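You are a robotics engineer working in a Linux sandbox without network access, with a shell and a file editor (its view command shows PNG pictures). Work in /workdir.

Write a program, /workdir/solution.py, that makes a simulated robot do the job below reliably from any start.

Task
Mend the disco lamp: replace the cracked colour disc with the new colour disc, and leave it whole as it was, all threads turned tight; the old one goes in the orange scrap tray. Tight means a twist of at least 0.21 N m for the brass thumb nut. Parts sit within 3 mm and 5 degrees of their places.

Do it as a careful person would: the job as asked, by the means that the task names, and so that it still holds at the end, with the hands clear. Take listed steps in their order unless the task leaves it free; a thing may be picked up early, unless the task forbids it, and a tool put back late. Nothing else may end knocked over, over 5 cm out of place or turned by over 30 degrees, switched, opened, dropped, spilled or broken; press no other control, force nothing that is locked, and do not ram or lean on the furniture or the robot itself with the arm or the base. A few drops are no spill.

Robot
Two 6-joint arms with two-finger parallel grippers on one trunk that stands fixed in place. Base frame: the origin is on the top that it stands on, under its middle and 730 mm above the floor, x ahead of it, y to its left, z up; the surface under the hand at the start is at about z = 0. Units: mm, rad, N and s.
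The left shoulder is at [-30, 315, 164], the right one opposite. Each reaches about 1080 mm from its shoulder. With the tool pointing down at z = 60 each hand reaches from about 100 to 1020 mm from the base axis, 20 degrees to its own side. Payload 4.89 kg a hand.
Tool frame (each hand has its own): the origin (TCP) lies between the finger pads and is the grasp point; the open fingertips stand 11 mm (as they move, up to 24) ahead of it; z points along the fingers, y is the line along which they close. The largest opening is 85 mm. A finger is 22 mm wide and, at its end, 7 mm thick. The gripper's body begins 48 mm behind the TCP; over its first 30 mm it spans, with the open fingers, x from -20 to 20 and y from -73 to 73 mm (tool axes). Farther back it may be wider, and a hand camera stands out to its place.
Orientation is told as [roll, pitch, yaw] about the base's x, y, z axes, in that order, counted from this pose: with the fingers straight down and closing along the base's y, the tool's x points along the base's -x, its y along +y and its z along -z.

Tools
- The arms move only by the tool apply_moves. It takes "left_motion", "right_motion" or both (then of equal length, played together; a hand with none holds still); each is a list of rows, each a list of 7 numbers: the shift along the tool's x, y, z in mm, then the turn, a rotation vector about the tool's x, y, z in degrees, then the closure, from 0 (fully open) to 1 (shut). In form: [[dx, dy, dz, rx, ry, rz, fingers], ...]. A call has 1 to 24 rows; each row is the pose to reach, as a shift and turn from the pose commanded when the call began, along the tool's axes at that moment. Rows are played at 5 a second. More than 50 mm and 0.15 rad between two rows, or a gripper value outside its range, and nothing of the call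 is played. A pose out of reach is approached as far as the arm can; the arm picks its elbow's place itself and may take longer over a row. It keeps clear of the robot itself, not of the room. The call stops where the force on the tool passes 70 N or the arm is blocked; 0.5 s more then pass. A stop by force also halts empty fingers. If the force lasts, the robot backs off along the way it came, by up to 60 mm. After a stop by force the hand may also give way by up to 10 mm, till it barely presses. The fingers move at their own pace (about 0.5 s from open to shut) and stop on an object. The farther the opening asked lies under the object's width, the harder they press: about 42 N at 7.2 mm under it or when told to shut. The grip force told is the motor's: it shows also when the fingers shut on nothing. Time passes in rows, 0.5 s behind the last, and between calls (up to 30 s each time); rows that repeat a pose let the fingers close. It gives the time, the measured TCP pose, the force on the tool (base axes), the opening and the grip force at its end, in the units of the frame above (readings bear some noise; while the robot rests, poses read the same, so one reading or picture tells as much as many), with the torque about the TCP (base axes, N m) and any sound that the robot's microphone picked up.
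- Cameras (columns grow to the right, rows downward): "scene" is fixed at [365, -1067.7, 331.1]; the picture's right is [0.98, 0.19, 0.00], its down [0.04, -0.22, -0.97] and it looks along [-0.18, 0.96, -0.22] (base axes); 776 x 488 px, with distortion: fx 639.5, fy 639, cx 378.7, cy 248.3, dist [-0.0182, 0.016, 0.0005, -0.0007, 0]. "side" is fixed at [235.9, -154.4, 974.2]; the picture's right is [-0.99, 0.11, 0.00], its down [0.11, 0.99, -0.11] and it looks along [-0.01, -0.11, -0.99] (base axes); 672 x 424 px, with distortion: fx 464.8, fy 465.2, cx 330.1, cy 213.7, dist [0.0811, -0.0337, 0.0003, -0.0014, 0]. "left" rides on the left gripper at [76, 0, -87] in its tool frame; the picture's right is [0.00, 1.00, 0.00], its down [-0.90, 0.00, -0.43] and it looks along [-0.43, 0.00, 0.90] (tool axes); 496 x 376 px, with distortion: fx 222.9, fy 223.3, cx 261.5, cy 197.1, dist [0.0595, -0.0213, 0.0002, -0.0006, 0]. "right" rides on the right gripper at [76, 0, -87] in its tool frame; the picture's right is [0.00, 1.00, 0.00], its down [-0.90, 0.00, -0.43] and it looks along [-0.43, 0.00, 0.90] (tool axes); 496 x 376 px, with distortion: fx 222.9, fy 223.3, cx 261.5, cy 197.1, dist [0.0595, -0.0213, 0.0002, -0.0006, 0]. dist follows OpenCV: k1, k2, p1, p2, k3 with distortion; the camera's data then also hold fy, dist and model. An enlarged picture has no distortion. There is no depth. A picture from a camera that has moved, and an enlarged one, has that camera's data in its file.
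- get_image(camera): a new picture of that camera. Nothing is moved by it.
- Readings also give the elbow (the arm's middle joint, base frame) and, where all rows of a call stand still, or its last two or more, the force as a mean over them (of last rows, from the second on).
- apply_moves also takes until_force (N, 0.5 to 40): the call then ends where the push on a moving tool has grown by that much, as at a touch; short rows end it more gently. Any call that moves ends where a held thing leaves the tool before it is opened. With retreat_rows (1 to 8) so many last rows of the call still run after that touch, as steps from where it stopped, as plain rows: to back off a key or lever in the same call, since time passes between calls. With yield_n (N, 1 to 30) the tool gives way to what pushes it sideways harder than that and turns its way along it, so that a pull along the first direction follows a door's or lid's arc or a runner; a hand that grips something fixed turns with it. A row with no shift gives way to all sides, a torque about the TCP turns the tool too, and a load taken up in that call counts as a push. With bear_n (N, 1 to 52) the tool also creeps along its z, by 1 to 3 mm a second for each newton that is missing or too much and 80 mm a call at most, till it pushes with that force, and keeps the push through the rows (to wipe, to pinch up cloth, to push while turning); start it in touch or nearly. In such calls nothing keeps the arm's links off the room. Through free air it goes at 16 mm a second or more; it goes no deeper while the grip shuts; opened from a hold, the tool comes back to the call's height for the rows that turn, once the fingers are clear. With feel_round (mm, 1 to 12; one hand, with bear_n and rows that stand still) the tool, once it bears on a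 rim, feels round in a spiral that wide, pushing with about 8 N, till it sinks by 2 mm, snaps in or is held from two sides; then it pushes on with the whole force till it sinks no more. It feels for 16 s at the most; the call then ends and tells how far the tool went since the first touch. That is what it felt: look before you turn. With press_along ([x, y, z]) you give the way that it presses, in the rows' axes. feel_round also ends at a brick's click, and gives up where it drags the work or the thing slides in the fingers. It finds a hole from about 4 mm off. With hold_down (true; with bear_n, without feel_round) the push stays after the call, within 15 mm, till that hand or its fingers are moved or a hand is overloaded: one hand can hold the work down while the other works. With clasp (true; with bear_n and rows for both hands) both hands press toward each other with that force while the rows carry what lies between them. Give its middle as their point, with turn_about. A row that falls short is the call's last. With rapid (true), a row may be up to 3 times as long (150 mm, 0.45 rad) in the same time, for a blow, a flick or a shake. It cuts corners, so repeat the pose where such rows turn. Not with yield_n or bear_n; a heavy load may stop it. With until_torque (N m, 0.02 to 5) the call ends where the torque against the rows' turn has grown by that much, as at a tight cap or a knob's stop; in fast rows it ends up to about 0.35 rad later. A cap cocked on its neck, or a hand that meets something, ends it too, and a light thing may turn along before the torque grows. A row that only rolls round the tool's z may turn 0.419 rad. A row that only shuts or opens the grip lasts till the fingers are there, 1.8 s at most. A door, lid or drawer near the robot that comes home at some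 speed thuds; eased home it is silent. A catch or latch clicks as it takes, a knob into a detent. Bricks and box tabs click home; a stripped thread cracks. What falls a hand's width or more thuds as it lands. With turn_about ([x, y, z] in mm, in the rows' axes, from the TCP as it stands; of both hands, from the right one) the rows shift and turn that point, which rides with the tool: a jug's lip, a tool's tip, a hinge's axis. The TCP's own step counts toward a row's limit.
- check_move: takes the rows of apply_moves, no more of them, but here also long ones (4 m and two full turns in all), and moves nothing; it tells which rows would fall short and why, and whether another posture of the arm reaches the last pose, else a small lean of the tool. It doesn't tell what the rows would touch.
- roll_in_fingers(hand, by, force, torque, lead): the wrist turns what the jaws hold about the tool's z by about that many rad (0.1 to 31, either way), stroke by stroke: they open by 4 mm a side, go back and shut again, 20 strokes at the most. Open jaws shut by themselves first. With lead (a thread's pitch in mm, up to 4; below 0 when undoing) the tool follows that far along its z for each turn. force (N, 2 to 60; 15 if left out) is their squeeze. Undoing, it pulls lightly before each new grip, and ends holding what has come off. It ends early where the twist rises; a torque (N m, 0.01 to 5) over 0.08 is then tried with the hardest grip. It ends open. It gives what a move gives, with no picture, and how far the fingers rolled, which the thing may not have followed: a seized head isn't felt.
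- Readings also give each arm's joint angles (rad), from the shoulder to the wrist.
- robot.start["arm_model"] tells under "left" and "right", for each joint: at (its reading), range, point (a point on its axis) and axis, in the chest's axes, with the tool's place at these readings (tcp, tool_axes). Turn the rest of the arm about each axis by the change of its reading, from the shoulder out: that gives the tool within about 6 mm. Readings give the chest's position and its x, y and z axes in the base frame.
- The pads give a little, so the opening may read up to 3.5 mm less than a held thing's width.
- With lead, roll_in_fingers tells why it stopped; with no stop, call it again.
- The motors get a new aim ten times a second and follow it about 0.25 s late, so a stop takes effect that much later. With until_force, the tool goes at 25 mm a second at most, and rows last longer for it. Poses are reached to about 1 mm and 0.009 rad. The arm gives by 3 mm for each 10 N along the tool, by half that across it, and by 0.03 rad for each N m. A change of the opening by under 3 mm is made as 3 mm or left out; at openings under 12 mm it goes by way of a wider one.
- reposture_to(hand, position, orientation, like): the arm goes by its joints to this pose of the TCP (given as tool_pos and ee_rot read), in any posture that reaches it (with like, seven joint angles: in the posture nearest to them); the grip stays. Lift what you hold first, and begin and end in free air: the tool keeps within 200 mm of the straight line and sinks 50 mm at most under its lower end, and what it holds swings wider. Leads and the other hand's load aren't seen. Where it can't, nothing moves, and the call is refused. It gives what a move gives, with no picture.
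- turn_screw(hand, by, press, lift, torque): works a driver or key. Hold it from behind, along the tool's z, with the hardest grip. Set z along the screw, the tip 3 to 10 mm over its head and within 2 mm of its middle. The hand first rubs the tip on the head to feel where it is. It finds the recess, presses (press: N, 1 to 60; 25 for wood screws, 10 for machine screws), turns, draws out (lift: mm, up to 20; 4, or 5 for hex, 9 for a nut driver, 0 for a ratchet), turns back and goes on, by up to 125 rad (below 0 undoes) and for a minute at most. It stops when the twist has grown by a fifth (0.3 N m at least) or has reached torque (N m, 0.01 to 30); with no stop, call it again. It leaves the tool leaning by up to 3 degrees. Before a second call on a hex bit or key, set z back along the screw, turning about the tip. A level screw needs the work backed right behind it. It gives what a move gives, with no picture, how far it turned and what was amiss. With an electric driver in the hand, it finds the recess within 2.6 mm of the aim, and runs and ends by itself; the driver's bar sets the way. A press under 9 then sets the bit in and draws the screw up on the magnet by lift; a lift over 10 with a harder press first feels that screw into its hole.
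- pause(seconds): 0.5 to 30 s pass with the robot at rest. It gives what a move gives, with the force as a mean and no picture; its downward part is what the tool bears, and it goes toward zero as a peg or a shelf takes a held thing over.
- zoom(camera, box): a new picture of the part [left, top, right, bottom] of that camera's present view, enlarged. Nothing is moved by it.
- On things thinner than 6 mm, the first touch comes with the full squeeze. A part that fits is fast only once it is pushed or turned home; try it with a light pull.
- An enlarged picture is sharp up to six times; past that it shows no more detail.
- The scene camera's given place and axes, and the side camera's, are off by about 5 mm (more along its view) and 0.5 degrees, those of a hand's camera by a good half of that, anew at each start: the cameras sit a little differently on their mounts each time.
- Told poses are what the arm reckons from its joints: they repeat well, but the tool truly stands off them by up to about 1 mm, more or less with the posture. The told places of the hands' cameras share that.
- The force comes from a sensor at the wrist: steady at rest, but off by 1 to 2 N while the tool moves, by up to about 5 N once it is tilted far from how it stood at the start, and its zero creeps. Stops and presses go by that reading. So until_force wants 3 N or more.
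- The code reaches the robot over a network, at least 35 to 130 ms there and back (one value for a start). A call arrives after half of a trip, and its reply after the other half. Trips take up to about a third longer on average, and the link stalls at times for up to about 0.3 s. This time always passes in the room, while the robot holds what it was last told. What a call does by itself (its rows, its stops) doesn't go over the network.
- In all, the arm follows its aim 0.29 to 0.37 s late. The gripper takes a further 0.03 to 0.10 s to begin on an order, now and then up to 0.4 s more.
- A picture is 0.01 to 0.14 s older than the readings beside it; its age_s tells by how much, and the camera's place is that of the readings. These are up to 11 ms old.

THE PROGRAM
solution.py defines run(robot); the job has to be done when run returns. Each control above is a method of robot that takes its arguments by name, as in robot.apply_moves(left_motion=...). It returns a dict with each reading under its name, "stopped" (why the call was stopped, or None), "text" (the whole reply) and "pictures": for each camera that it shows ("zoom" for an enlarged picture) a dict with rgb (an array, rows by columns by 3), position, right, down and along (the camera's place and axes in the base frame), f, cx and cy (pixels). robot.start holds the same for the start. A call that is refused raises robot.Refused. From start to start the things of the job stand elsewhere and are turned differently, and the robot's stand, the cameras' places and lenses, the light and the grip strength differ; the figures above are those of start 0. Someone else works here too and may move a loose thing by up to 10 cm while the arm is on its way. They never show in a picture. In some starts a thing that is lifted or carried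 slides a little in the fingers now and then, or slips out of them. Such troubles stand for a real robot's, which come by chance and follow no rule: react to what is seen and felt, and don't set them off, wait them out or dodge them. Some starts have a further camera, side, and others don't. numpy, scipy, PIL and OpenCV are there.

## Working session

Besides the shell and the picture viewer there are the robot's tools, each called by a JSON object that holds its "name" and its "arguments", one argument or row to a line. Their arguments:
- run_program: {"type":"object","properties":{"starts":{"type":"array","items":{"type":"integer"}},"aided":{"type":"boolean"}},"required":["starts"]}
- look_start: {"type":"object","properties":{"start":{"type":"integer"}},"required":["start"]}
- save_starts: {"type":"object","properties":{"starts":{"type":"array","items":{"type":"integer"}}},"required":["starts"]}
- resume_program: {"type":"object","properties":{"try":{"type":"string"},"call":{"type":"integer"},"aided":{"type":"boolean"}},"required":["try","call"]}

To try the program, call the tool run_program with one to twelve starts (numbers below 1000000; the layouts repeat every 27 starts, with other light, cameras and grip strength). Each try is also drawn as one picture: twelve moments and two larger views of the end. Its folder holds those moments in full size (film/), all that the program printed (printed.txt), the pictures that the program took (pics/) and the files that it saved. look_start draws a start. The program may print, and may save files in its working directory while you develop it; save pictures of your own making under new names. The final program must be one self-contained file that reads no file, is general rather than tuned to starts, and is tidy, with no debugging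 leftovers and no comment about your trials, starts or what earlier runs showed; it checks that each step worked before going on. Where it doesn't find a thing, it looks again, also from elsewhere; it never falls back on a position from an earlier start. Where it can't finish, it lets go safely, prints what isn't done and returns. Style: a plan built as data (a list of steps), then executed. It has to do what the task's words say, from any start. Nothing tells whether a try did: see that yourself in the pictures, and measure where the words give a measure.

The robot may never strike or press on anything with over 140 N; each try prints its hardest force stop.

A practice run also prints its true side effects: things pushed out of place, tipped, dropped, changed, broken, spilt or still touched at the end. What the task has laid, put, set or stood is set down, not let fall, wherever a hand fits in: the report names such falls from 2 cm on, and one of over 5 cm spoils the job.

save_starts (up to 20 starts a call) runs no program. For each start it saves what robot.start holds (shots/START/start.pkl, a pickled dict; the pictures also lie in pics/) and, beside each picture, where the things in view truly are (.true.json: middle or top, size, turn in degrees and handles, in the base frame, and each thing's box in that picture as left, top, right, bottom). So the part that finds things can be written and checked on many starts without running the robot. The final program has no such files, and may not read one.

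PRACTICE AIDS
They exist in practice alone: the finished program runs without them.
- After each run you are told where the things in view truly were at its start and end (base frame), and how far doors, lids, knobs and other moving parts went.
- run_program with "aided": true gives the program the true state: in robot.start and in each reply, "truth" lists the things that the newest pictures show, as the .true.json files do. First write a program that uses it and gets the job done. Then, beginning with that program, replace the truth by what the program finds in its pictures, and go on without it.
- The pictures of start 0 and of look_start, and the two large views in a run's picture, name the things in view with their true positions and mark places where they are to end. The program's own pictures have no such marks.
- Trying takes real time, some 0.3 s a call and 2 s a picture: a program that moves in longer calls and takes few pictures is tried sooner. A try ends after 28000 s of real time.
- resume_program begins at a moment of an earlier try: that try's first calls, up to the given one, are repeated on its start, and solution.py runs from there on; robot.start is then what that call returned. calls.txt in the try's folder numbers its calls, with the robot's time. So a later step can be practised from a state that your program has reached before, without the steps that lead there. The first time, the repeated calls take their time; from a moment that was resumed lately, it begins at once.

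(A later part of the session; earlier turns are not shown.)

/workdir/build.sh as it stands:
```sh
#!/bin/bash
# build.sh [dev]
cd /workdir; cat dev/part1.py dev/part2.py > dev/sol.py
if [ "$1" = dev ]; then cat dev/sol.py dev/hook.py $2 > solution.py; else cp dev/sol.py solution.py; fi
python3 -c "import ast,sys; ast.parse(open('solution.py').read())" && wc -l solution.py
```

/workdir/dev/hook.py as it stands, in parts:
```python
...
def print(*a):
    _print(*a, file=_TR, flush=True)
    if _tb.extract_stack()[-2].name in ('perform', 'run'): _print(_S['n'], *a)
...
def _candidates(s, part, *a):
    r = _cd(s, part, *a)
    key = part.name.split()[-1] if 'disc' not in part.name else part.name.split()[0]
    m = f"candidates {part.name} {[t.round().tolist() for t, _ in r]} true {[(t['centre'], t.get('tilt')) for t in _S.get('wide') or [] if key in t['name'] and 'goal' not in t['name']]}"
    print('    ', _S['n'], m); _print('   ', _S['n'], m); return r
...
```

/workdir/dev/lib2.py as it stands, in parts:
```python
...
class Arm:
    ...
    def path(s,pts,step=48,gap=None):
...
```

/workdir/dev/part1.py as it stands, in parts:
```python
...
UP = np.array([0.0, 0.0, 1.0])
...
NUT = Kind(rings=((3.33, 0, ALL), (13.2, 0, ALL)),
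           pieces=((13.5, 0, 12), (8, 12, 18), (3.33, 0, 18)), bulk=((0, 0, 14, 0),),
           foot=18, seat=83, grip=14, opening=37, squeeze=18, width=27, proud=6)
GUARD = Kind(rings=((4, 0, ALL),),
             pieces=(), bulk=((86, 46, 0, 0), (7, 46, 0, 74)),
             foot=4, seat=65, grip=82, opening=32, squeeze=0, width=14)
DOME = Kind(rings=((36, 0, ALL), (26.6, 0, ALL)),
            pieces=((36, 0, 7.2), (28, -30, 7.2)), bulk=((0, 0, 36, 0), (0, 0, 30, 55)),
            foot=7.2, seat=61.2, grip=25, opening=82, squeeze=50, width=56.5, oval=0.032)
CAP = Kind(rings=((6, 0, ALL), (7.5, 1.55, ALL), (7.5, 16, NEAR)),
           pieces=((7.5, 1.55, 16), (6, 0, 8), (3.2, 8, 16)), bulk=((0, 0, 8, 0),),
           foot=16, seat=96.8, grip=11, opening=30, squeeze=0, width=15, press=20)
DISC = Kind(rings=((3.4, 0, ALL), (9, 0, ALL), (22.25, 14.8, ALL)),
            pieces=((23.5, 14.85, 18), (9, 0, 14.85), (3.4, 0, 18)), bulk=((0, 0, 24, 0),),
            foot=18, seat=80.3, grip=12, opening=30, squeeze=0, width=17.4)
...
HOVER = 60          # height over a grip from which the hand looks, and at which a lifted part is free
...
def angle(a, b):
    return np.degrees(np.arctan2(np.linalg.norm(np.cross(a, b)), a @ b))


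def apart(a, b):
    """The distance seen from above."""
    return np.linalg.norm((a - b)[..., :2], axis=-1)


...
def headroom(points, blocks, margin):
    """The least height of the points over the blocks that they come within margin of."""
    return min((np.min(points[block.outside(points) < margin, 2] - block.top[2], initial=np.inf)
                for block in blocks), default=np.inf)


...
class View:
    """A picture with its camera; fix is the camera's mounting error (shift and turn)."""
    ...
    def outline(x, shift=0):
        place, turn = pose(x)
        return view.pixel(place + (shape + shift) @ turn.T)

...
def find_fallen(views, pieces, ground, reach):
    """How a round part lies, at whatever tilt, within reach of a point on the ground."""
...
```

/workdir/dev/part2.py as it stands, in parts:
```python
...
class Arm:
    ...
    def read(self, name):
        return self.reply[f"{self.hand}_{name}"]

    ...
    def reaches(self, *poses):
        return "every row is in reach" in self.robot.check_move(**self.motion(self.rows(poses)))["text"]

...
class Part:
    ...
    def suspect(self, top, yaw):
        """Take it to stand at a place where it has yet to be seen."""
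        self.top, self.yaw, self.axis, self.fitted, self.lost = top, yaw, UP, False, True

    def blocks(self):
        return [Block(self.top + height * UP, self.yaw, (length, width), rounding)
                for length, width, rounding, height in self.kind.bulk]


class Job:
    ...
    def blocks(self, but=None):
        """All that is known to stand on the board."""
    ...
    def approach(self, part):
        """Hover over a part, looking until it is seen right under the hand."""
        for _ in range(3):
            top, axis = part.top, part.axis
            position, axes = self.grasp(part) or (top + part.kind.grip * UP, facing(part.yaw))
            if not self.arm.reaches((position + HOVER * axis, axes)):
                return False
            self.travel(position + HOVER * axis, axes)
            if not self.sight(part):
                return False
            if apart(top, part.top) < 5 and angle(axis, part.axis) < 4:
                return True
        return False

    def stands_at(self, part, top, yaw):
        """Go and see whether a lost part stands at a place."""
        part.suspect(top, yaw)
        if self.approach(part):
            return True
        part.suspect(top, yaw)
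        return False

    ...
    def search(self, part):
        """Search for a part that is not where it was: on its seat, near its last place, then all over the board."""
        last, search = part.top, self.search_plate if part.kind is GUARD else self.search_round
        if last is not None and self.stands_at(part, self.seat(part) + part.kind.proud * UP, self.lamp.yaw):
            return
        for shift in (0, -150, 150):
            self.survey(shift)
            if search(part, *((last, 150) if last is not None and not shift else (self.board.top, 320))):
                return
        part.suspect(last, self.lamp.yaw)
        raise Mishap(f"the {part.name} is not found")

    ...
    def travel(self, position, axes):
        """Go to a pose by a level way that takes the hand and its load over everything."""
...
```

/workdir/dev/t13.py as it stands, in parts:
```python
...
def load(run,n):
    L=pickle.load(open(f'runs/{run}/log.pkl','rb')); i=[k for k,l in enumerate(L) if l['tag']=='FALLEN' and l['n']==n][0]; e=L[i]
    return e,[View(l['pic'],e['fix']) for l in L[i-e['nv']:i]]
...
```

```bash
cd /workdir && cat > dev/ed.py <<'E'
import re
def sub(s, a, b):
    assert s.count(a) == 1, (s.count(a), a)
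    return s.replace(a, b)
def method(s, name, new):
    m = re.search(r'    def %s\(self.*?(?=\n    def |\n    # |\n\n\n|\Z)' % name, s, re.S)
    assert m, name
    tail = '\n' if m.group(0).endswith('\n') else ''
    return s[:m.start()] + new.strip('\n') + tail + s[m.end():]
E
python3 - <<'E'
import sys; sys.path.insert(0,'dev'); from ed import *
s = open('dev/part2.py').read()
s = sub(s, '''            if not self.arm.reaches((position + HOVER * axis, axes)):
                return False
            self.travel(position + HOVER * axis, axes)
''', '''            hover = position + HOVER * axis
            hover[2] += max(10 - headroom(hover + self.arm.outline() @ axes.T, self.blocks(but=part), 3), 0)
            if not self.arm.reaches((hover, axes)):
                return False
            self.travel(hover, axes)
''')
s = sub(s, '''        last, search = part.top, self.search_plate if part.kind is GUARD else self.search_round
        if last is not None and self.stands_at(part, self.seat(part) + part.kind.proud * UP, self.lamp.yaw):
            return
''', '''        search = self.search_plate if part.kind is GUARD else self.search_round
        last, seat = part.top, self.seat(part) + part.kind.proud * UP
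        if last is not None and apart(last, seat) < 130 and self.stands_at(part, seat, self.lamp.yaw):
            return
        part.suspect(last, self.lamp.yaw)
''')
open('dev/part2.py', 'w').write(s)
h = open('dev/hook.py').read()
h = sub(h, '''    m = f"candidates {part.name} {[t.round().tolist() for t, _ in r]} true''', '''    m = f"candidates {part.name} {[[t.round().tolist() for t in q] for q in r]} true''')
open('dev/hook.py', 'w').write(h)
E
./build.sh dev dev/x2.py; cat dev/t13.py; python3 - <<'E'
import sys,pickle,glob,time; sys.path.insert(0,'/workdir/dev')
from part1 import *
np.set_printoptions(precision=1,suppress=True,linewidth=200)
for f in sorted(glob.glob('/workdir/runs/018*/log.pkl')):
    L=pickle.load(open(f,'rb'))
    for i,l in enumerate(L):
        if l['tag']!='FALLEN': continue
        views=[View(x['pic'],x['fix']) for x in L[i-l['nv']:i]]
        kind={13.5:NUT,36:DOME,7.5:CAP,23.5:DISC}[l['r']]; key={13.5:'nut',36:'prism',7.5:'cap',23.5:'disc'}[l['r']]
        t0=time.process_time(); r=find_fallen(views,kind.pieces,l['ground'],10+l['r']/3)
        ts=[t for t in l['truth'] if key in t['name'] and 'centre' in t]
        t=min(ts,key=lambda t:apart(np.array(t['centre']),l['ground'])) if ts else None
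        print(f[14:-8],l['n'],key,f"old q{l['fit'][2]:.2f} tilt {angle(l['fit'][1],UP):.0f} | new q{r.share:.2f} tilt {angle(r.axis,UP):.0f} top {r.top} {time.process_time()-t0:.1f}s", t and (round(float(apart(np.array(t['centre']),l['ground']))),t['tilt'],t['foot_top_z']))
E
```

```text
1297 solution.py
import sys,pickle; sys.path.insert(0,'dev')
from part1 import *
from t12 import over
# t13.py run:n ... overlay of fallen fits on their views
K={k.pieces[0][0]:k for k in (NUT,CAP,DISC,DOME)}
def load(run,n):
    L=pickle.load(open(f'runs/{run}/log.pkl','rb')); i=[k for k,l in enumerate(L) if l['tag']=='FALLEN' and l['n']==n][0]; e=L[i]
    return e,[View(l['pic'],e['fix']) for l in L[i-e['nv']:i]]
if __name__=='__main__':
    rows=[]
    for a in sys.argv[1:]:
        run,n=a.split(':'); e,vs=load(run,int(n)); P=K[e['r']].pieces
        f=find_fallen(vs,P,e['ground'],10+e['r']/3); print(a,f.top.round(1),round(angle(f.axis,UP)),round(heading(f.axis)),round(f.share,2))
        ims=[over(v,P,f,440) for v in vs]; ims+= [ims[0]*0]*(3-len(ims)); rows.append(np.hstack([cv2.resize(i,(440,333)) for i in ims]))
    cv2.imwrite('pics/m2.png',np.vstack(rows))
018_start28 197 nut old q0.35 tilt 90 | new q0.37 tilt 90 top [ 493.6 -156.9   21.5] 3.4s (162, 0, [9.0, 27.0])
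018_start28 207 nut old q0.33 tilt 180 | new q0.43 tilt 180 top [ 113.2 -125.9    1. ] 3.4s (129, 0, [65.0, 83.0])
018_start28 217 nut old q0.30 tilt 100 | new q0.33 tilt 85 top [400.6 -22.1  10.5] 3.6s (244, 0, [65.0, 83.0])
018_start28 227 nut old q0.75 tilt 0 | new q0.75 tilt 0 top [ 209.9 -216.7   83. ] 3.7s (2, 0, [65.0, 83.0])
018_start28 255 nut old q0.32 tilt 180 | new q0.43 tilt 180 top [ 112.9 -125.9    1. ] 3.3s (128, 0, [65.0, 83.0])
018_start28 265 nut old q0.36 tilt 90 | new q0.37 tilt 90 top [ 491.2 -154.    21.5] 3.4s (160, 0, [9.0, 27.0])
018_start28 275 nut old q0.75 tilt 0 | new q0.75 tilt 0 top [ 210.2 -216.7   83. ] 3.0s (1, 0, [65.0, 83.0])
018_start28 297 nut old q0.43 tilt 90 | new q0.43 tilt 85 top [ 459.8 -414.    27.5] 2.4s (88, 0, [9.0, 27.0])
018_start28 307 nut old q0.32 tilt 180 | new q0.43 tilt 180 top [ 113.2 -125.9    1. ] 3.6s (128, 0, [65.0, 83.0])
018_start28 315 nut old q0.44 tilt 65 | new q0.51 tilt 115 top [ 372.2 -477.4   17.2] 2.7s (187, 0, [9.0, 27.0])
018_start28 326 nut old q0.74 tilt 0 | new q0.74 tilt 5 top [ 209.6 -217.2   83.6] 4.1s (1, 0, [65.0, 83.0])
018_start28 352 nut old q0.32 tilt 180 | new q0.43 tilt 180 top [ 112.9 -125.9    1. ] 3.4s (128, 0, [65.0, 83.0])
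018_start28 362 nut old q0.41 tilt 95 | new q0.44 tilt 85 top [ 233.8 -302.8   83.5] 4.2s (86, 0, [65.0, 83.0])
018_start28 372 nut old q0.74 tilt 5 | new q0.74 tilt 5 top [ 209.9 -217.2   83.6] 4.0s (1, 0, [65.0, 83.0])
018_start28 397 nut old q0.54 tilt 170 | new q0.54 tilt 170 top [182.6 -97.1  11.3] 3.0s (126, 0, [65.0, 83.0])
018_start28 407 nut old q0.39 tilt 90 | new q0.40 tilt 95 top [ 462.3 -375.2   18.4] 3.2s (78, 0, [9.0, 27.0])
018_start28 417 nut old q0.74 tilt 0 | new q0.74 tilt 0 top [ 209.6 -216.9   83. ] 3.3s (1, 0, [65.0, 83.0])
018_start28 443 nut old q0.54 tilt 170 | new q0.54 tilt 170 top [182.9 -97.4  11.3] 2.6s (126, 0, [65.0, 83.0])
018_start28 459 nut old q0.75 tilt 0 | new q0.75 tilt 0 top [ 209.6 -216.6   83. ] 3.1s (1, 0, [65.0, 83.0])
018_start28 486 nut old q0.42 tilt 95 | new q0.44 tilt 85 top [ 270.5 -355.9   71.5] 4.5s (135, 0, [65.0, 83.0])
018_start28 496 nut old q0.33 tilt 180 | new q0.43 tilt 180 top [ 112.9 -125.8    1. ] 2.7s (128, 0, [65.0, 83.0])
018_start28 512 nut old q0.75 tilt 0 | new q0.75 tilt 0 top [ 209.6 -216.9   83. ] 3.0s (1, 0, [65.0, 83.0])
018_start28 538 nut old q0.54 tilt 170 | new q0.54 tilt 170 top [182.9 -97.4  11.3] 2.3s (126, 0, [65.0, 83.0])
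018_start28 548 nut old q0.43 tilt 85 | new q0.43 tilt 85 top [ 460.4 -413.2   25.5] 2.7s (93, 0, [9.0, 27.0])
018_start28 558 nut old q0.75 tilt 0 | new q0.75 tilt 0 top [ 209.6 -216.9   83. ] 3.0s (0, 0, [65.0, 83.0])
018_start28 575 nut old q0.44 tilt 65 | new q0.49 tilt 115 top [ 370.7 -478.4   21.2] 1.9s (189, 0, [9.0, 27.0])
018_start28 586 nut old q0.33 tilt 180 | new q0.43 tilt 180 top [ 112.9 -126.1    1. ] 2.4s (128, 0, [65.0, 83.0])
018_start28 602 nut old q0.74 tilt 5 | new q0.74 tilt 5 top [ 209.8 -217.    83.6] 2.8s (1, 0, [65.0, 83.0])
018_start28 627 nut old q0.54 tilt 170 | new q0.54 tilt 170 top [182.9 -97.   11.3] 2.6s (126, 0, [65.0, 83.0])
018_start28 637 nut old q0.40 tilt 90 | new q0.40 tilt 95 top [ 463.2 -375.9   18.4] 2.6s (79, 0, [9.0, 27.0])
018_start28 647 nut old q0.74 tilt 5 | new q0.74 tilt 5 top [ 209.4 -216.7   83.6] 2.9s (1, 0, [65.0, 83.0])
018_start28 673 nut old q0.54 tilt 170 | new q0.54 tilt 170 top [183.  -97.2  11.3] 2.4s (126, 0, [65.0, 83.0])
018_start28 689 nut old q0.74 tilt 5 | new q0.74 tilt 5 top [ 209.9 -216.9   83.6] 3.0s (1, 0, [65.0, 83.0])
018_start28 706 nut old q0.44 tilt 65 | new q0.49 tilt 115 top [ 371.2 -478.8   21.2] 2.5s (189, 0, [9.0, 27.0])
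018_start28 717 nut old q0.33 tilt 180 | new q0.43 tilt 180 top [ 113.1 -126.1    1. ] 2.7s (128, 0, [65.0, 83.0])
018_start28 727 nut old q0.40 tilt 85 | new q0.44 tilt 85 top [ 411.  -362.6   19.5] 2.7s (77, 0, [9.0, 27.0])
018_start28 737 nut old q0.75 tilt 0 | new q0.75 tilt 0 top [ 209.8 -216.6   83. ] 3.0s (1, 0, [65.0, 83.0])
018_start28 767 nut old q0.33 tilt 180 | new q0.43 tilt 180 top [ 113.4 -126.4    1. ] 3.5s (128, 0, [65.0, 83.0])
018_start28 777 nut old q0.39 tilt 90 | new q0.40 tilt 95 top [ 463.3 -375.7   18.4] 2.7s (80, 0, [9.0, 27.0])
018_start28 787 nut old q0.74 tilt 5 | new q0.74 tilt 5 top [ 209.6 -216.5   83.6] 2.9s (0, 0, [65.0, 83.0])
018_start28 809 nut old q0.40 tilt 85 | new q0.43 tilt 85 top [ 407.1 -358.3   25.5] 2.5s (80, 0, [9.0, 27.0])
018_start28 819 nut old q0.32 tilt 180 | new q0.43 tilt 180 top [ 112.8 -125.8    1. ] 2.5s (128, 0, [65.0, 83.0])
018_start28 829 nut old q0.40 tilt 90 | new q0.43 tilt 85 top [ 457.2 -409.3   19.5] 2.6s (83, 0, [9.0, 27.0])
018_start28 839 nut old q0.75 tilt 0 | new q0.75 tilt 0 top [ 210.1 -216.6   83. ] 2.8s (1, 0, [65.0, 83.0])
018_start28 867 nut old q0.32 tilt 180 | new q0.43 tilt 180 top [ 113.1 -125.8    1. ] 2.5s (128, 0, [65.0, 83.0])
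018_start28 877 nut old q0.39 tilt 90 | new q0.40 tilt 95 top [ 467.1 -380.    18.4] 2.5s (79, 0, [9.0, 27.0])
018_start28 887 nut old q0.75 tilt 0 | new q0.75 tilt 0 top [ 209.8 -216.6   83. ] 2.7s (1, 0, [65.0, 83.0])
018_start28 912 nut old q0.54 tilt 170 | new q0.54 tilt 170 top [182.8 -97.1  11.3] 2.3s (126, 0, [65.0, 83.0])
018_start28 920 nut old q0.43 tilt 65 | new q0.50 tilt 115 top [ 371.4 -476.9   17.2] 1.8s (190, 0, [9.0, 27.0])
018_start28 931 nut old q0.74 tilt 5 | new q0.74 tilt 5 top [ 209.8 -216.8   83.6] 2.8s (2, 0, [65.0, 83.0])
018_start28 956 nut old q0.36 tilt 90 | new q0.38 tilt 90 top [ 491.1 -153.7   21.5] 2.9s (158, 0, [9.0, 27.0])
018_start28 966 nut old q0.32 tilt 180 | new q0.43 tilt 180 top [ 112.9 -125.7    1. ] 2.4s (128, 0, [65.0, 83.0])
018_start28 976 nut old q0.30 tilt 100 | new q0.34 tilt 85 top [400.5 -21.9  10.5] 2.9s (245, 0, [65.0, 83.0])
018_start28 986 nut old q0.74 tilt 5 | new q0.74 tilt 5 top [ 209.9 -217.    83.6] 3.0s (1, 0, [65.0, 83.0])
018_start28 1012 nut old q0.54 tilt 170 | new q0.54 tilt 170 top [182.9 -97.5  11.3] 2.8s (126, 0, [65.0, 83.0])
018_start28 1028 nut old q0.74 tilt 0 | new q0.74 tilt 0 top [ 209.6 -216.7   83. ] 2.7s (1, 0, [65.0, 83.0])
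018_start28 1052 nut old q0.43 tilt 85 | new q0.44 tilt 85 top [ 406.6 -357.8   25.5] 2.6s (82, 0, [9.0, 27.0])
018_start28 1062 nut old q0.33 tilt 180 | new q0.43 tilt 180 top [ 112.9 -125.9    1. ] 2.5s (128, 0, [65.0, 83.0])
018_start28 1072 nut old q0.40 tilt 90 | new q0.41 tilt 85 top [ 455.6 -407.4   19.5] 2.5s (83, 0, [9.0, 27.0])
018_start28 1082 nut old q0.75 tilt 0 | new q0.75 tilt 0 top [ 209.6 -217.    83. ] 2.6s (1, 0, [65.0, 83.0])
018_start28 1104 nut old q0.33 tilt 75 | new q0.34 tilt 85 top [ 322.7 -321.5   31.5] 2.1s (147, 0, [9.0, 27.0])
018_start28 1114 nut old q0.33 tilt 180 | new q0.43 tilt 180 top [ 112.9 -125.8    1. ] 2.5s (128, 0, [65.0, 83.0])
018_start28 1124 nut old q0.30 tilt 90 | new q0.33 tilt 90 top [401.2 -22.9   9.5] 3.6s (244, 0, [65.0, 83.0])
018_start28 1134 nut old q0.74 tilt 0 | new q0.74 tilt 0 top [ 209.6 -216.6   83. ] 4.1s (1, 0, [65.0, 83.0])
018_start28 1153 nut old q0.40 tilt 90 | new q0.40 tilt 95 top [ 463.7 -376.3   18.4] 3.4s (80, 0, [9.0, 27.0])
018_start28 1163 nut old q0.33 tilt 180 | new q0.43 tilt 180 top [ 112.9 -125.8    1. ] 3.6s (128, 0, [65.0, 83.0])
018_start28 1179 nut old q0.74 tilt 5 | new q0.74 tilt 0 top [ 210.2 -216.6   83. ] 3.5s (1, 0, [65.0, 83.0])
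018_start28 1196 nut old q0.45 tilt 65 | new q0.50 tilt 115 top [ 371.9 -478.4   19.2] 2.7s (191, 0, [9.0, 27.0])
018_start28 1207 nut old q0.33 tilt 180 | new q0.43 tilt 180 top [ 112.7 -125.8    1. ] 3.9s (129, 0, [65.0, 83.0])
018_start28 1242 nut old q0.30 tilt 90 | new q0.34 tilt 85 top [400.6 -21.7  10.5] 4.2s (245, 0, [65.0, 83.0])
018_start28 1252 nut old q0.32 tilt 180 | new q0.43 tilt 180 top [ 113.  -125.8    1. ] 3.9s (128, 0, [65.0, 83.0])
018_start28 1262 nut old q0.36 tilt 90 | new q0.37 tilt 90 top [ 492.1 -155.    21.5] 4.1s (160, 0, [9.0, 27.0])
018_start28 1272 nut old q0.75 tilt 0 | new q0.75 tilt 0 top [ 209.6 -216.6   83. ] 3.7s (1, 0, [65.0, 83.0])
018_start28 1297 nut old q0.43 tilt 85 | new q0.43 tilt 85 top [ 459.6 -413.6   27.5] 2.5s (87, 0, [9.0, 27.0])
018_start28 1307 nut old q0.33 tilt 180 | new q0.43 tilt 180 top [ 112.7 -125.8    1. ] 2.9s (129, 0, [65.0, 83.0])
018_start28 1317 nut old q0.31 tilt 90 | new q0.34 tilt 85 top [400.6 -21.7  10.5] 4.2s (245, 0, [65.0, 83.0])
018_start28 1327 nut old q0.74 tilt 0 | new q0.74 tilt 0 top [ 209.6 -216.6   83. ] 4.2s (1, 0, [65.0, 83.0])
018_start28 1368 nut old q0.41 tilt 100 | new q0.42 tilt 85 top [ 237.6 -296.9   75.5] 3.5s (94, 0, [65.0, 83.0])
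018_start28 1378 nut old q0.33 tilt 180 | new q0.43 tilt 180 top [ 113.2 -125.8    1. ] 2.7s (129, 0, [65.0, 83.0])
018_start28 1394 nut old q0.75 tilt 0 | new q0.75 tilt 0 top [ 209.9 -216.6   83. ] 2.9s (1, 0, [65.0, 83.0])
018_start28 1419 nut old q0.33 tilt 180 | new q0.43 tilt 180 top [ 112.9 -125.8    1. ] 2.8s (128, 0, [65.0, 83.0])
018_start28 1429 nut old q0.40 tilt 90 | new q0.41 tilt 85 top [ 451.3 -403.3   23.5] 2.7s (81, 0, [9.0, 27.0])
018_start28 1439 nut old q0.75 tilt 0 | new q0.74 tilt 5 top [ 210.1 -216.8   83.6] 3.2s (1, 0, [65.0, 83.0])
018_start28 1464 nut old q0.33 tilt 180 | new q0.43 tilt 180 top [ 112.9 -126.1    1. ] 2.8s (128, 0, [65.0, 83.0])
018_start28 1474 nut old q0.43 tilt 85 | new q0.44 tilt 85 top [ 406.7 -358.6   25.5] 3.6s (82, 0, [9.0, 27.0])
018_start28 1484 nut old q0.74 tilt 5 | new q0.74 tilt 5 top [ 210.  -216.8   83.6] 3.5s (1, 0, [65.0, 83.0])
018_start28 1509 nut old q0.54 tilt 170 | new q0.54 tilt 170 top [182.6 -97.3  11.3] 2.6s (126, 0, [65.0, 83.0])
018_start28 1517 nut old q0.45 tilt 65 | new q0.50 tilt 115 top [ 372.2 -477.5   17.2] 2.0s (190, 0, [9.0, 27.0])
018_start28 1528 nut old q0.74 tilt 5 | new q0.74 tilt 0 top [ 209.6 -216.5   83. ] 2.9s (1, 0, [65.0, 83.0])
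018_start29 78 nut old q0.38 tilt 95 | new q0.38 tilt 90 top [ 354.3 -316.4   69.5] 2.6s (24, 180, [9.0, 27.0])
018_start29 88 nut old q0.37 tilt 85 | new q0.36 tilt 90 top [ 366.3 -310.1   59.5] 3.5s (23, 180, [9.0, 27.0])
018_start29 98 nut old q0.64 tilt 180 | new q0.64 tilt 180 top [ 373.3 -315.2    9. ] 2.3s (1, 180, [9.0, 27.0])
018_start29 135 nut old q0.43 tilt 90 | new q0.45 tilt 90 top [ 500.7 -156.     5.5] 2.5s (156, 90, [4.0, 40.0])
018_start29 145 nut old q0.44 tilt 90 | new q0.44 tilt 85 top [ 483.8 -432.    19.5] 2.4s (108, 90, [4.0, 40.0])
018_start29 155 nut old q0.64 tilt 90 | new q0.64 tilt 90 top [ 487.8 -311.7   22.5] 2.7s (2, 90, [4.0, 40.0])
018_start29 193 nut old q0.43 tilt 90 | new q0.44 tilt 90 top [ 500.8 -155.6    5.5] 2.5s (194, 45, [1.0, 40.0])
018_start29 203 nut old q0.44 tilt 90 | new q0.43 tilt 85 top [ 484.2 -432.6   21.5] 2.7s (72, 45, [1.0, 40.0])
018_start29 213 nut old q0.73 tilt 45 | new q0.73 tilt 45 top [ 465.2 -345.6   27.4] 2.2s (4, 45, [1.0, 40.0])
018_start29 398 prism old q0.53 tilt 0 | new q0.60 tilt 0 top [ 263.1 -263.1   53.2] 5.5s (189, 119, [-18.0, 87.0])
018_start29 408 prism old q0.52 tilt 120 | new q0.56 tilt 120 top [385.7 -89.8  45.2] 5.5s (14, 119, [-18.0, 87.0])
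018_start29 418 prism old q0.52 tilt 120 | new q0.55 tilt 120 top [384.9 -89.3  45.2] 5.6s (17, 119, [-18.0, 87.0])
018_start29 428 prism old q0.28 tilt 80 | new q0.33 tilt 120 top [ 180.1 -167.    44.2] 5.6s (214, 119, [-18.0, 87.0])
018_start29 448 prism old q0.38 tilt 95 | new q0.32 tilt 100 top [ 428.5 -488.3   43.5] 3.7s (420, 119, [-18.0, 87.0])
018_start29 465 prism old q0.19 tilt 80 | new q0.26 tilt 120 top [ 472.9 -489.4   41.2] 5.7s (433, 119, [-18.0, 87.0])
018_start29 476 prism old q0.36 tilt 120 | new q0.40 tilt 120 top [ 398.1 -229.8   44.2] 5.5s (132, 119, [-18.0, 87.0])
018_start29 513 prism old q0.54 tilt 110 | new q0.58 tilt 115 top [  1.9 -29.6  42.1] 3.7s (395, 119, [-18.0, 87.0])
018_start29 535 prism old q0.46 tilt 100 | new q0.46 tilt 105 top [ 278.  -334.4   84.8] 5.6s (235, 119, [-18.0, 87.0])
018_start29 562 prism old q0.50 tilt 15 | new q0.59 tilt 0 top [ 262.9 -257.9   53.2] 6.3s (167, 119, [-18.0, 87.0])
018_start29 572 prism old q0.29 tilt 85 | new q0.33 tilt 120 top [ 180.3 -167.8   42.2] 5.6s (214, 119, [-18.0, 87.0])
018_start29 582 prism old q0.52 tilt 120 | new q0.56 tilt 120 top [384.1 -89.3  45.2] 6.3s (19, 119, [-18.0, 87.0])
018_start29 592 prism old q0.51 tilt 120 | new q0.55 tilt 120 top [385.7 -89.8  45.2] 7.2s (14, 119, [-18.0, 87.0])
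018_start29 622 prism old q0.38 tilt 90 | new q0.35 tilt 90 top [ 445.  -467.3   34. ] 7.0s (386, 119, [-18.0, 87.0])
018_start29 637 prism old q0.20 tilt 80 | new q0.14 tilt 60 top [ 463.7 -498.7   26.8] 4.6s (438, 119, [-18.0, 87.0])
018_start29 648 prism old q0.35 tilt 120 | new q0.40 tilt 120 top [ 397.2 -230.7   44.2] 7.3s (132, 119, [-18.0, 87.0])
018_start29 685 prism old q0.54 tilt 110 | new q0.57 tilt 115 top [  0.9 -30.6  44.1] 4.9s (395, 119, [-18.0, 87.0])
018_start29 707 prism old q0.46 tilt 100 | new q0.47 tilt 100 top [ 273.  -332.5   81.5] 7.9s (231, 119, [-18.0, 87.0])
018_start29 734 prism old q0.52 tilt 120 | new q0.55 tilt 120 top [384.9 -89.5  45.2] 7.7s (16, 119, [-18.0, 87.0])
018_start29 744 prism old q0.29 tilt 85 | new q0.33 tilt 120 top [ 180.3 -167.8   42.2] 8.2s (213, 119, [-18.0, 87.0])
018_start29 754 prism old q0.50 tilt 15 | new q0.59 tilt 0 top [ 262.9 -257.9   53.2] 7.7s (167, 119, [-18.0, 87.0])
018_start29 764 prism old q0.51 tilt 120 | new q0.55 tilt 120 top [385.7 -89.8  45.2] 7.9s (14, 119, [-18.0, 87.0])
018_start29 791 prism old q0.37 tilt 90 | new q0.32 tilt 100 top [ 429.6 -488.3   41.5] 5.3s (420, 119, [-18.0, 87.0])
018_start29 808 prism old q0.18 tilt 80 | new q0.26 tilt 120 top [ 474.9 -487.4   43.2] 8.0s (432, 119, [-18.0, 87.0])
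018_start29 819 prism old q0.35 tilt 120 | new q0.40 tilt 120 top [ 398.1 -229.8   44.2] 8.3s (132, 119, [-18.0, 87.0])
018_start29 856 prism old q0.54 tilt 110 | new q0.58 tilt 115 top [  0.9 -30.6  44.1] 5.3s (395, 119, [-18.0, 87.0])
018_start29 878 prism old q0.46 tilt 100 | new q0.46 tilt 105 top [ 277.1 -334.4   84.8] 8.3s (238, 119, [-18.0, 87.0])
018_start29 905 prism old q0.51 tilt 0 | new q0.59 tilt 0 top [ 258.7 -257.6   53.2] 8.1s (178, 119, [-18.0, 87.0])
018_start29 915 prism old q0.28 tilt 110 | new q0.33 tilt 120 top [ 180.3 -167.8   42.2] 7.9s (213, 119, [-18.0, 87.0])
018_start29 925 prism old q0.53 tilt 120 | new q0.56 tilt 120 top [384.1 -90.1  45.2] 7.8s (20, 119, [-18.0, 87.0])
018_start29 935 prism old q0.51 tilt 120 | new q0.55 tilt 120 top [385.7 -89.8  45.2] 7.8s (14, 119, [-18.0, 87.0])
018_start29 955 prism old q0.37 tilt 90 | new q0.32 tilt 100 top [ 429.6 -488.3   43.5] 5.4s (420, 119, [-18.0, 87.0])
018_start29 972 prism old q0.19 tilt 80 | new q0.26 tilt 120 top [ 474.9 -485.4   39.2] 7.8s (430, 119, [-18.0, 87.0])
018_start29 983 prism old q0.35 tilt 120 | new q0.40 tilt 120 top [ 400.  -227.9   44.2] 8.0s (132, 119, [-18.0, 87.0])
018_start29 1020 prism old q0.54 tilt 110 | new q0.58 tilt 115 top [  1.9 -30.6  44.1] 5.3s (395, 119, [-18.0, 87.0])
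018_start29 1042 prism old q0.46 tilt 100 | new q0.47 tilt 105 top [ 278.  -334.4   84.8] 8.1s (234, 119, [-18.0, 87.0])
018_start36 434 disc old q0.28 tilt 80 | new q0.37 tilt 120 top [ 327.9 -461.5   20.9] 2.2s (113, 0, [13.0, 31.0])
018_start36 448 disc old q0.57 tilt 85 | new q0.54 tilt 90 top [ 379.  -451.6   31.5] 2.8s (80, 0, [13.0, 31.0])
018_start36 471 disc old q0.09 tilt 120 | new q0.15 tilt 90 top [ 343.  -507.5   31.5] 2.2s (133, 0, [13.0, 31.0])
018_start36 479 disc old q0.68 tilt 10 | new q0.65 tilt 10 top [ 405.6 -412.    34.8] 2.5s (23, 0, [13.0, 31.0])
018_start36 505 disc old q0.09 tilt 115 | new q0.14 tilt 90 top [ 338.1 -503.3   31.5] 2.8s (132, 0, [13.0, 31.0])
018_start36 513 disc old q0.50 tilt 90 | new q0.44 tilt 85 top [ 332.2 -300.1   83. ] 2.7s (69, 0, [9.0, 91.0])
018_start36 521 disc old q0.58 tilt 85 | new q0.54 tilt 105 top [ 363.2 -474.9   26.9] 2.5s (89, 0, [13.0, 31.0])
018_start36 543 disc old q0.48 tilt 95 | new q0.50 tilt 95 top [ 261.5 -160.2   68.1] 3.7s (83, 0, [0.0, 29.0])
018_start36 553 disc old q0.61 tilt 0 | new q0.62 tilt 10 top [ 411.5 -406.9   30.8] 3.4s (24, 0, [13.0, 31.0])
018_start36 1042 disc old q0.55 tilt 80 | new q0.46 tilt 95 top [ 329.5 -447.2   30.1] 2.6s (194, 0, [9.0, 91.0])
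018_start36 1083 disc old q0.50 tilt 90 | new q0.49 tilt 105 top [ 356.4 -422.6   22.9] 2.4s (179, 0, [9.0, 91.0])
018_start36 1092 disc old q0.41 tilt 85 | new q0.44 tilt 75 top [ 325.8 -436.5   33.4] 2.4s (186, 0, [9.0, 91.0])
018_start36 1100 disc old q0.44 tilt 105 | new q0.44 tilt 105 top [ 487.7 -388.9   23.9] 2.8s (247, 0, [9.0, 91.0])
018_start37 469 nut old q0.33 tilt 85 | new q0.34 tilt 85 top [491.2 158.7  10.5] 2.8s (206, 180, [0.0, 18.0])
018_start37 479 nut old q0.48 tilt 85 | new q0.49 tilt 85 top [288.1  94.6  15.5] 3.1s (219, 0, [9.0, 27.0])
018_start37 489 nut old q0.25 tilt 115 | new q0.22 tilt 60 top [512.3  10.1  11.7] 2.9s (159, 0, [9.0, 27.0])
018_start37 499 nut old q0.68 tilt 180 | new q0.68 tilt 180 top [499.8 357.7   0. ] 2.6s (18, 180, [0.0, 18.0])
018_start37 540 nut old q0.15 tilt 70 | new q0.15 tilt 60 top [504.  325.7  21.7] 2.8s (145, 180, [9.0, 27.0])
018_start37 550 nut old q0.27 tilt 90 | new q0.29 tilt 85 top [242.8 165.   75.5] 3.8s (172, 180, [9.0, 27.0])
018_start37 560 nut old q0.67 tilt 180 | new q0.67 tilt 180 top [390.2 242.8   9. ] 3.1s (11, 180, [9.0, 27.0])
018_start37 607 nut old q0.14 tilt 70 | new q0.15 tilt 60 top [502.9 325.5  21.7] 2.9s (175, 90, [4.0, 40.0])
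018_start37 617 nut old q0.33 tilt 180 | new q0.43 tilt 180 top [240.2 280.    1. ] 3.8s (119, 90, [4.0, 40.0])
018_start37 627 nut old q0.64 tilt 90 | new q0.65 tilt 90 top [352.5 229.8  22.5] 3.6s (4, 90, [4.0, 40.0])
```

```bash
cd /workdir && cat dev/t12.py | head -30; python3 dev/t13.py 018_start29:408 018_start29:513
```

```text
import sys,pickle,time; sys.path.insert(0,'dev')
from part1 import *
np.set_printoptions(precision=2,suppress=True)
def over(view,pieces,fit,w=496):
    im=view.picture['rgb'][...,::-1].copy(); s=w/im.shape[1]; im=cv2.resize(im,None,fx=s,fy=s,interpolation=cv2.INTER_CUBIC)
    axes=about('yz',[angle(fit.axis,UP),heading(fit.axis)])
    P=(view.pixel(fit.top+contour(pieces,(view.place-fit.top)@axes)@axes.T)+.5)*s-.5
    for a,b in P: cv2.line(im,tuple(np.rint(a*16).astype(int)),tuple(np.rint(b*16).astype(int)),(255,255,0),1,cv2.LINE_AA,4)
    return im
if __name__=='__main__':
    L={l['n']:l for l in pickle.load(open('runs/017_start55/log.pkl','rb'))}
    ims=[]
    for ns,g in (((347,),(489,-306)),((356,),(485,-300)),((347,350,356),(489,-306)),((334,),(489,-306)),((362,),(469,-410)),((365,),(408,-346))):
        vs=[View(L[n]['pic'],L[n]['fix']) for n in ns]; t=time.time()
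        f=find_fallen(vs,NUT.pieces,np.r_[g,9.],14); print(ns,f.top,round(angle(f.axis,UP)),round(heading(f.axis)),'%.2f'%f.share,'%.1fs'%(time.time()-t))
        ims.append(over(vs[0],NUT.pieces,f))
    cv2.imwrite('pics/m1.png',np.vstack([np.hstack(ims[:3]),np.hstack(ims[3:])]))
018_start29:408 [385.7 -89.8  45.2] 120 -131 0.56
018_start29:513 [  1.9 -29.6  42.1] 115 -92 0.58
```

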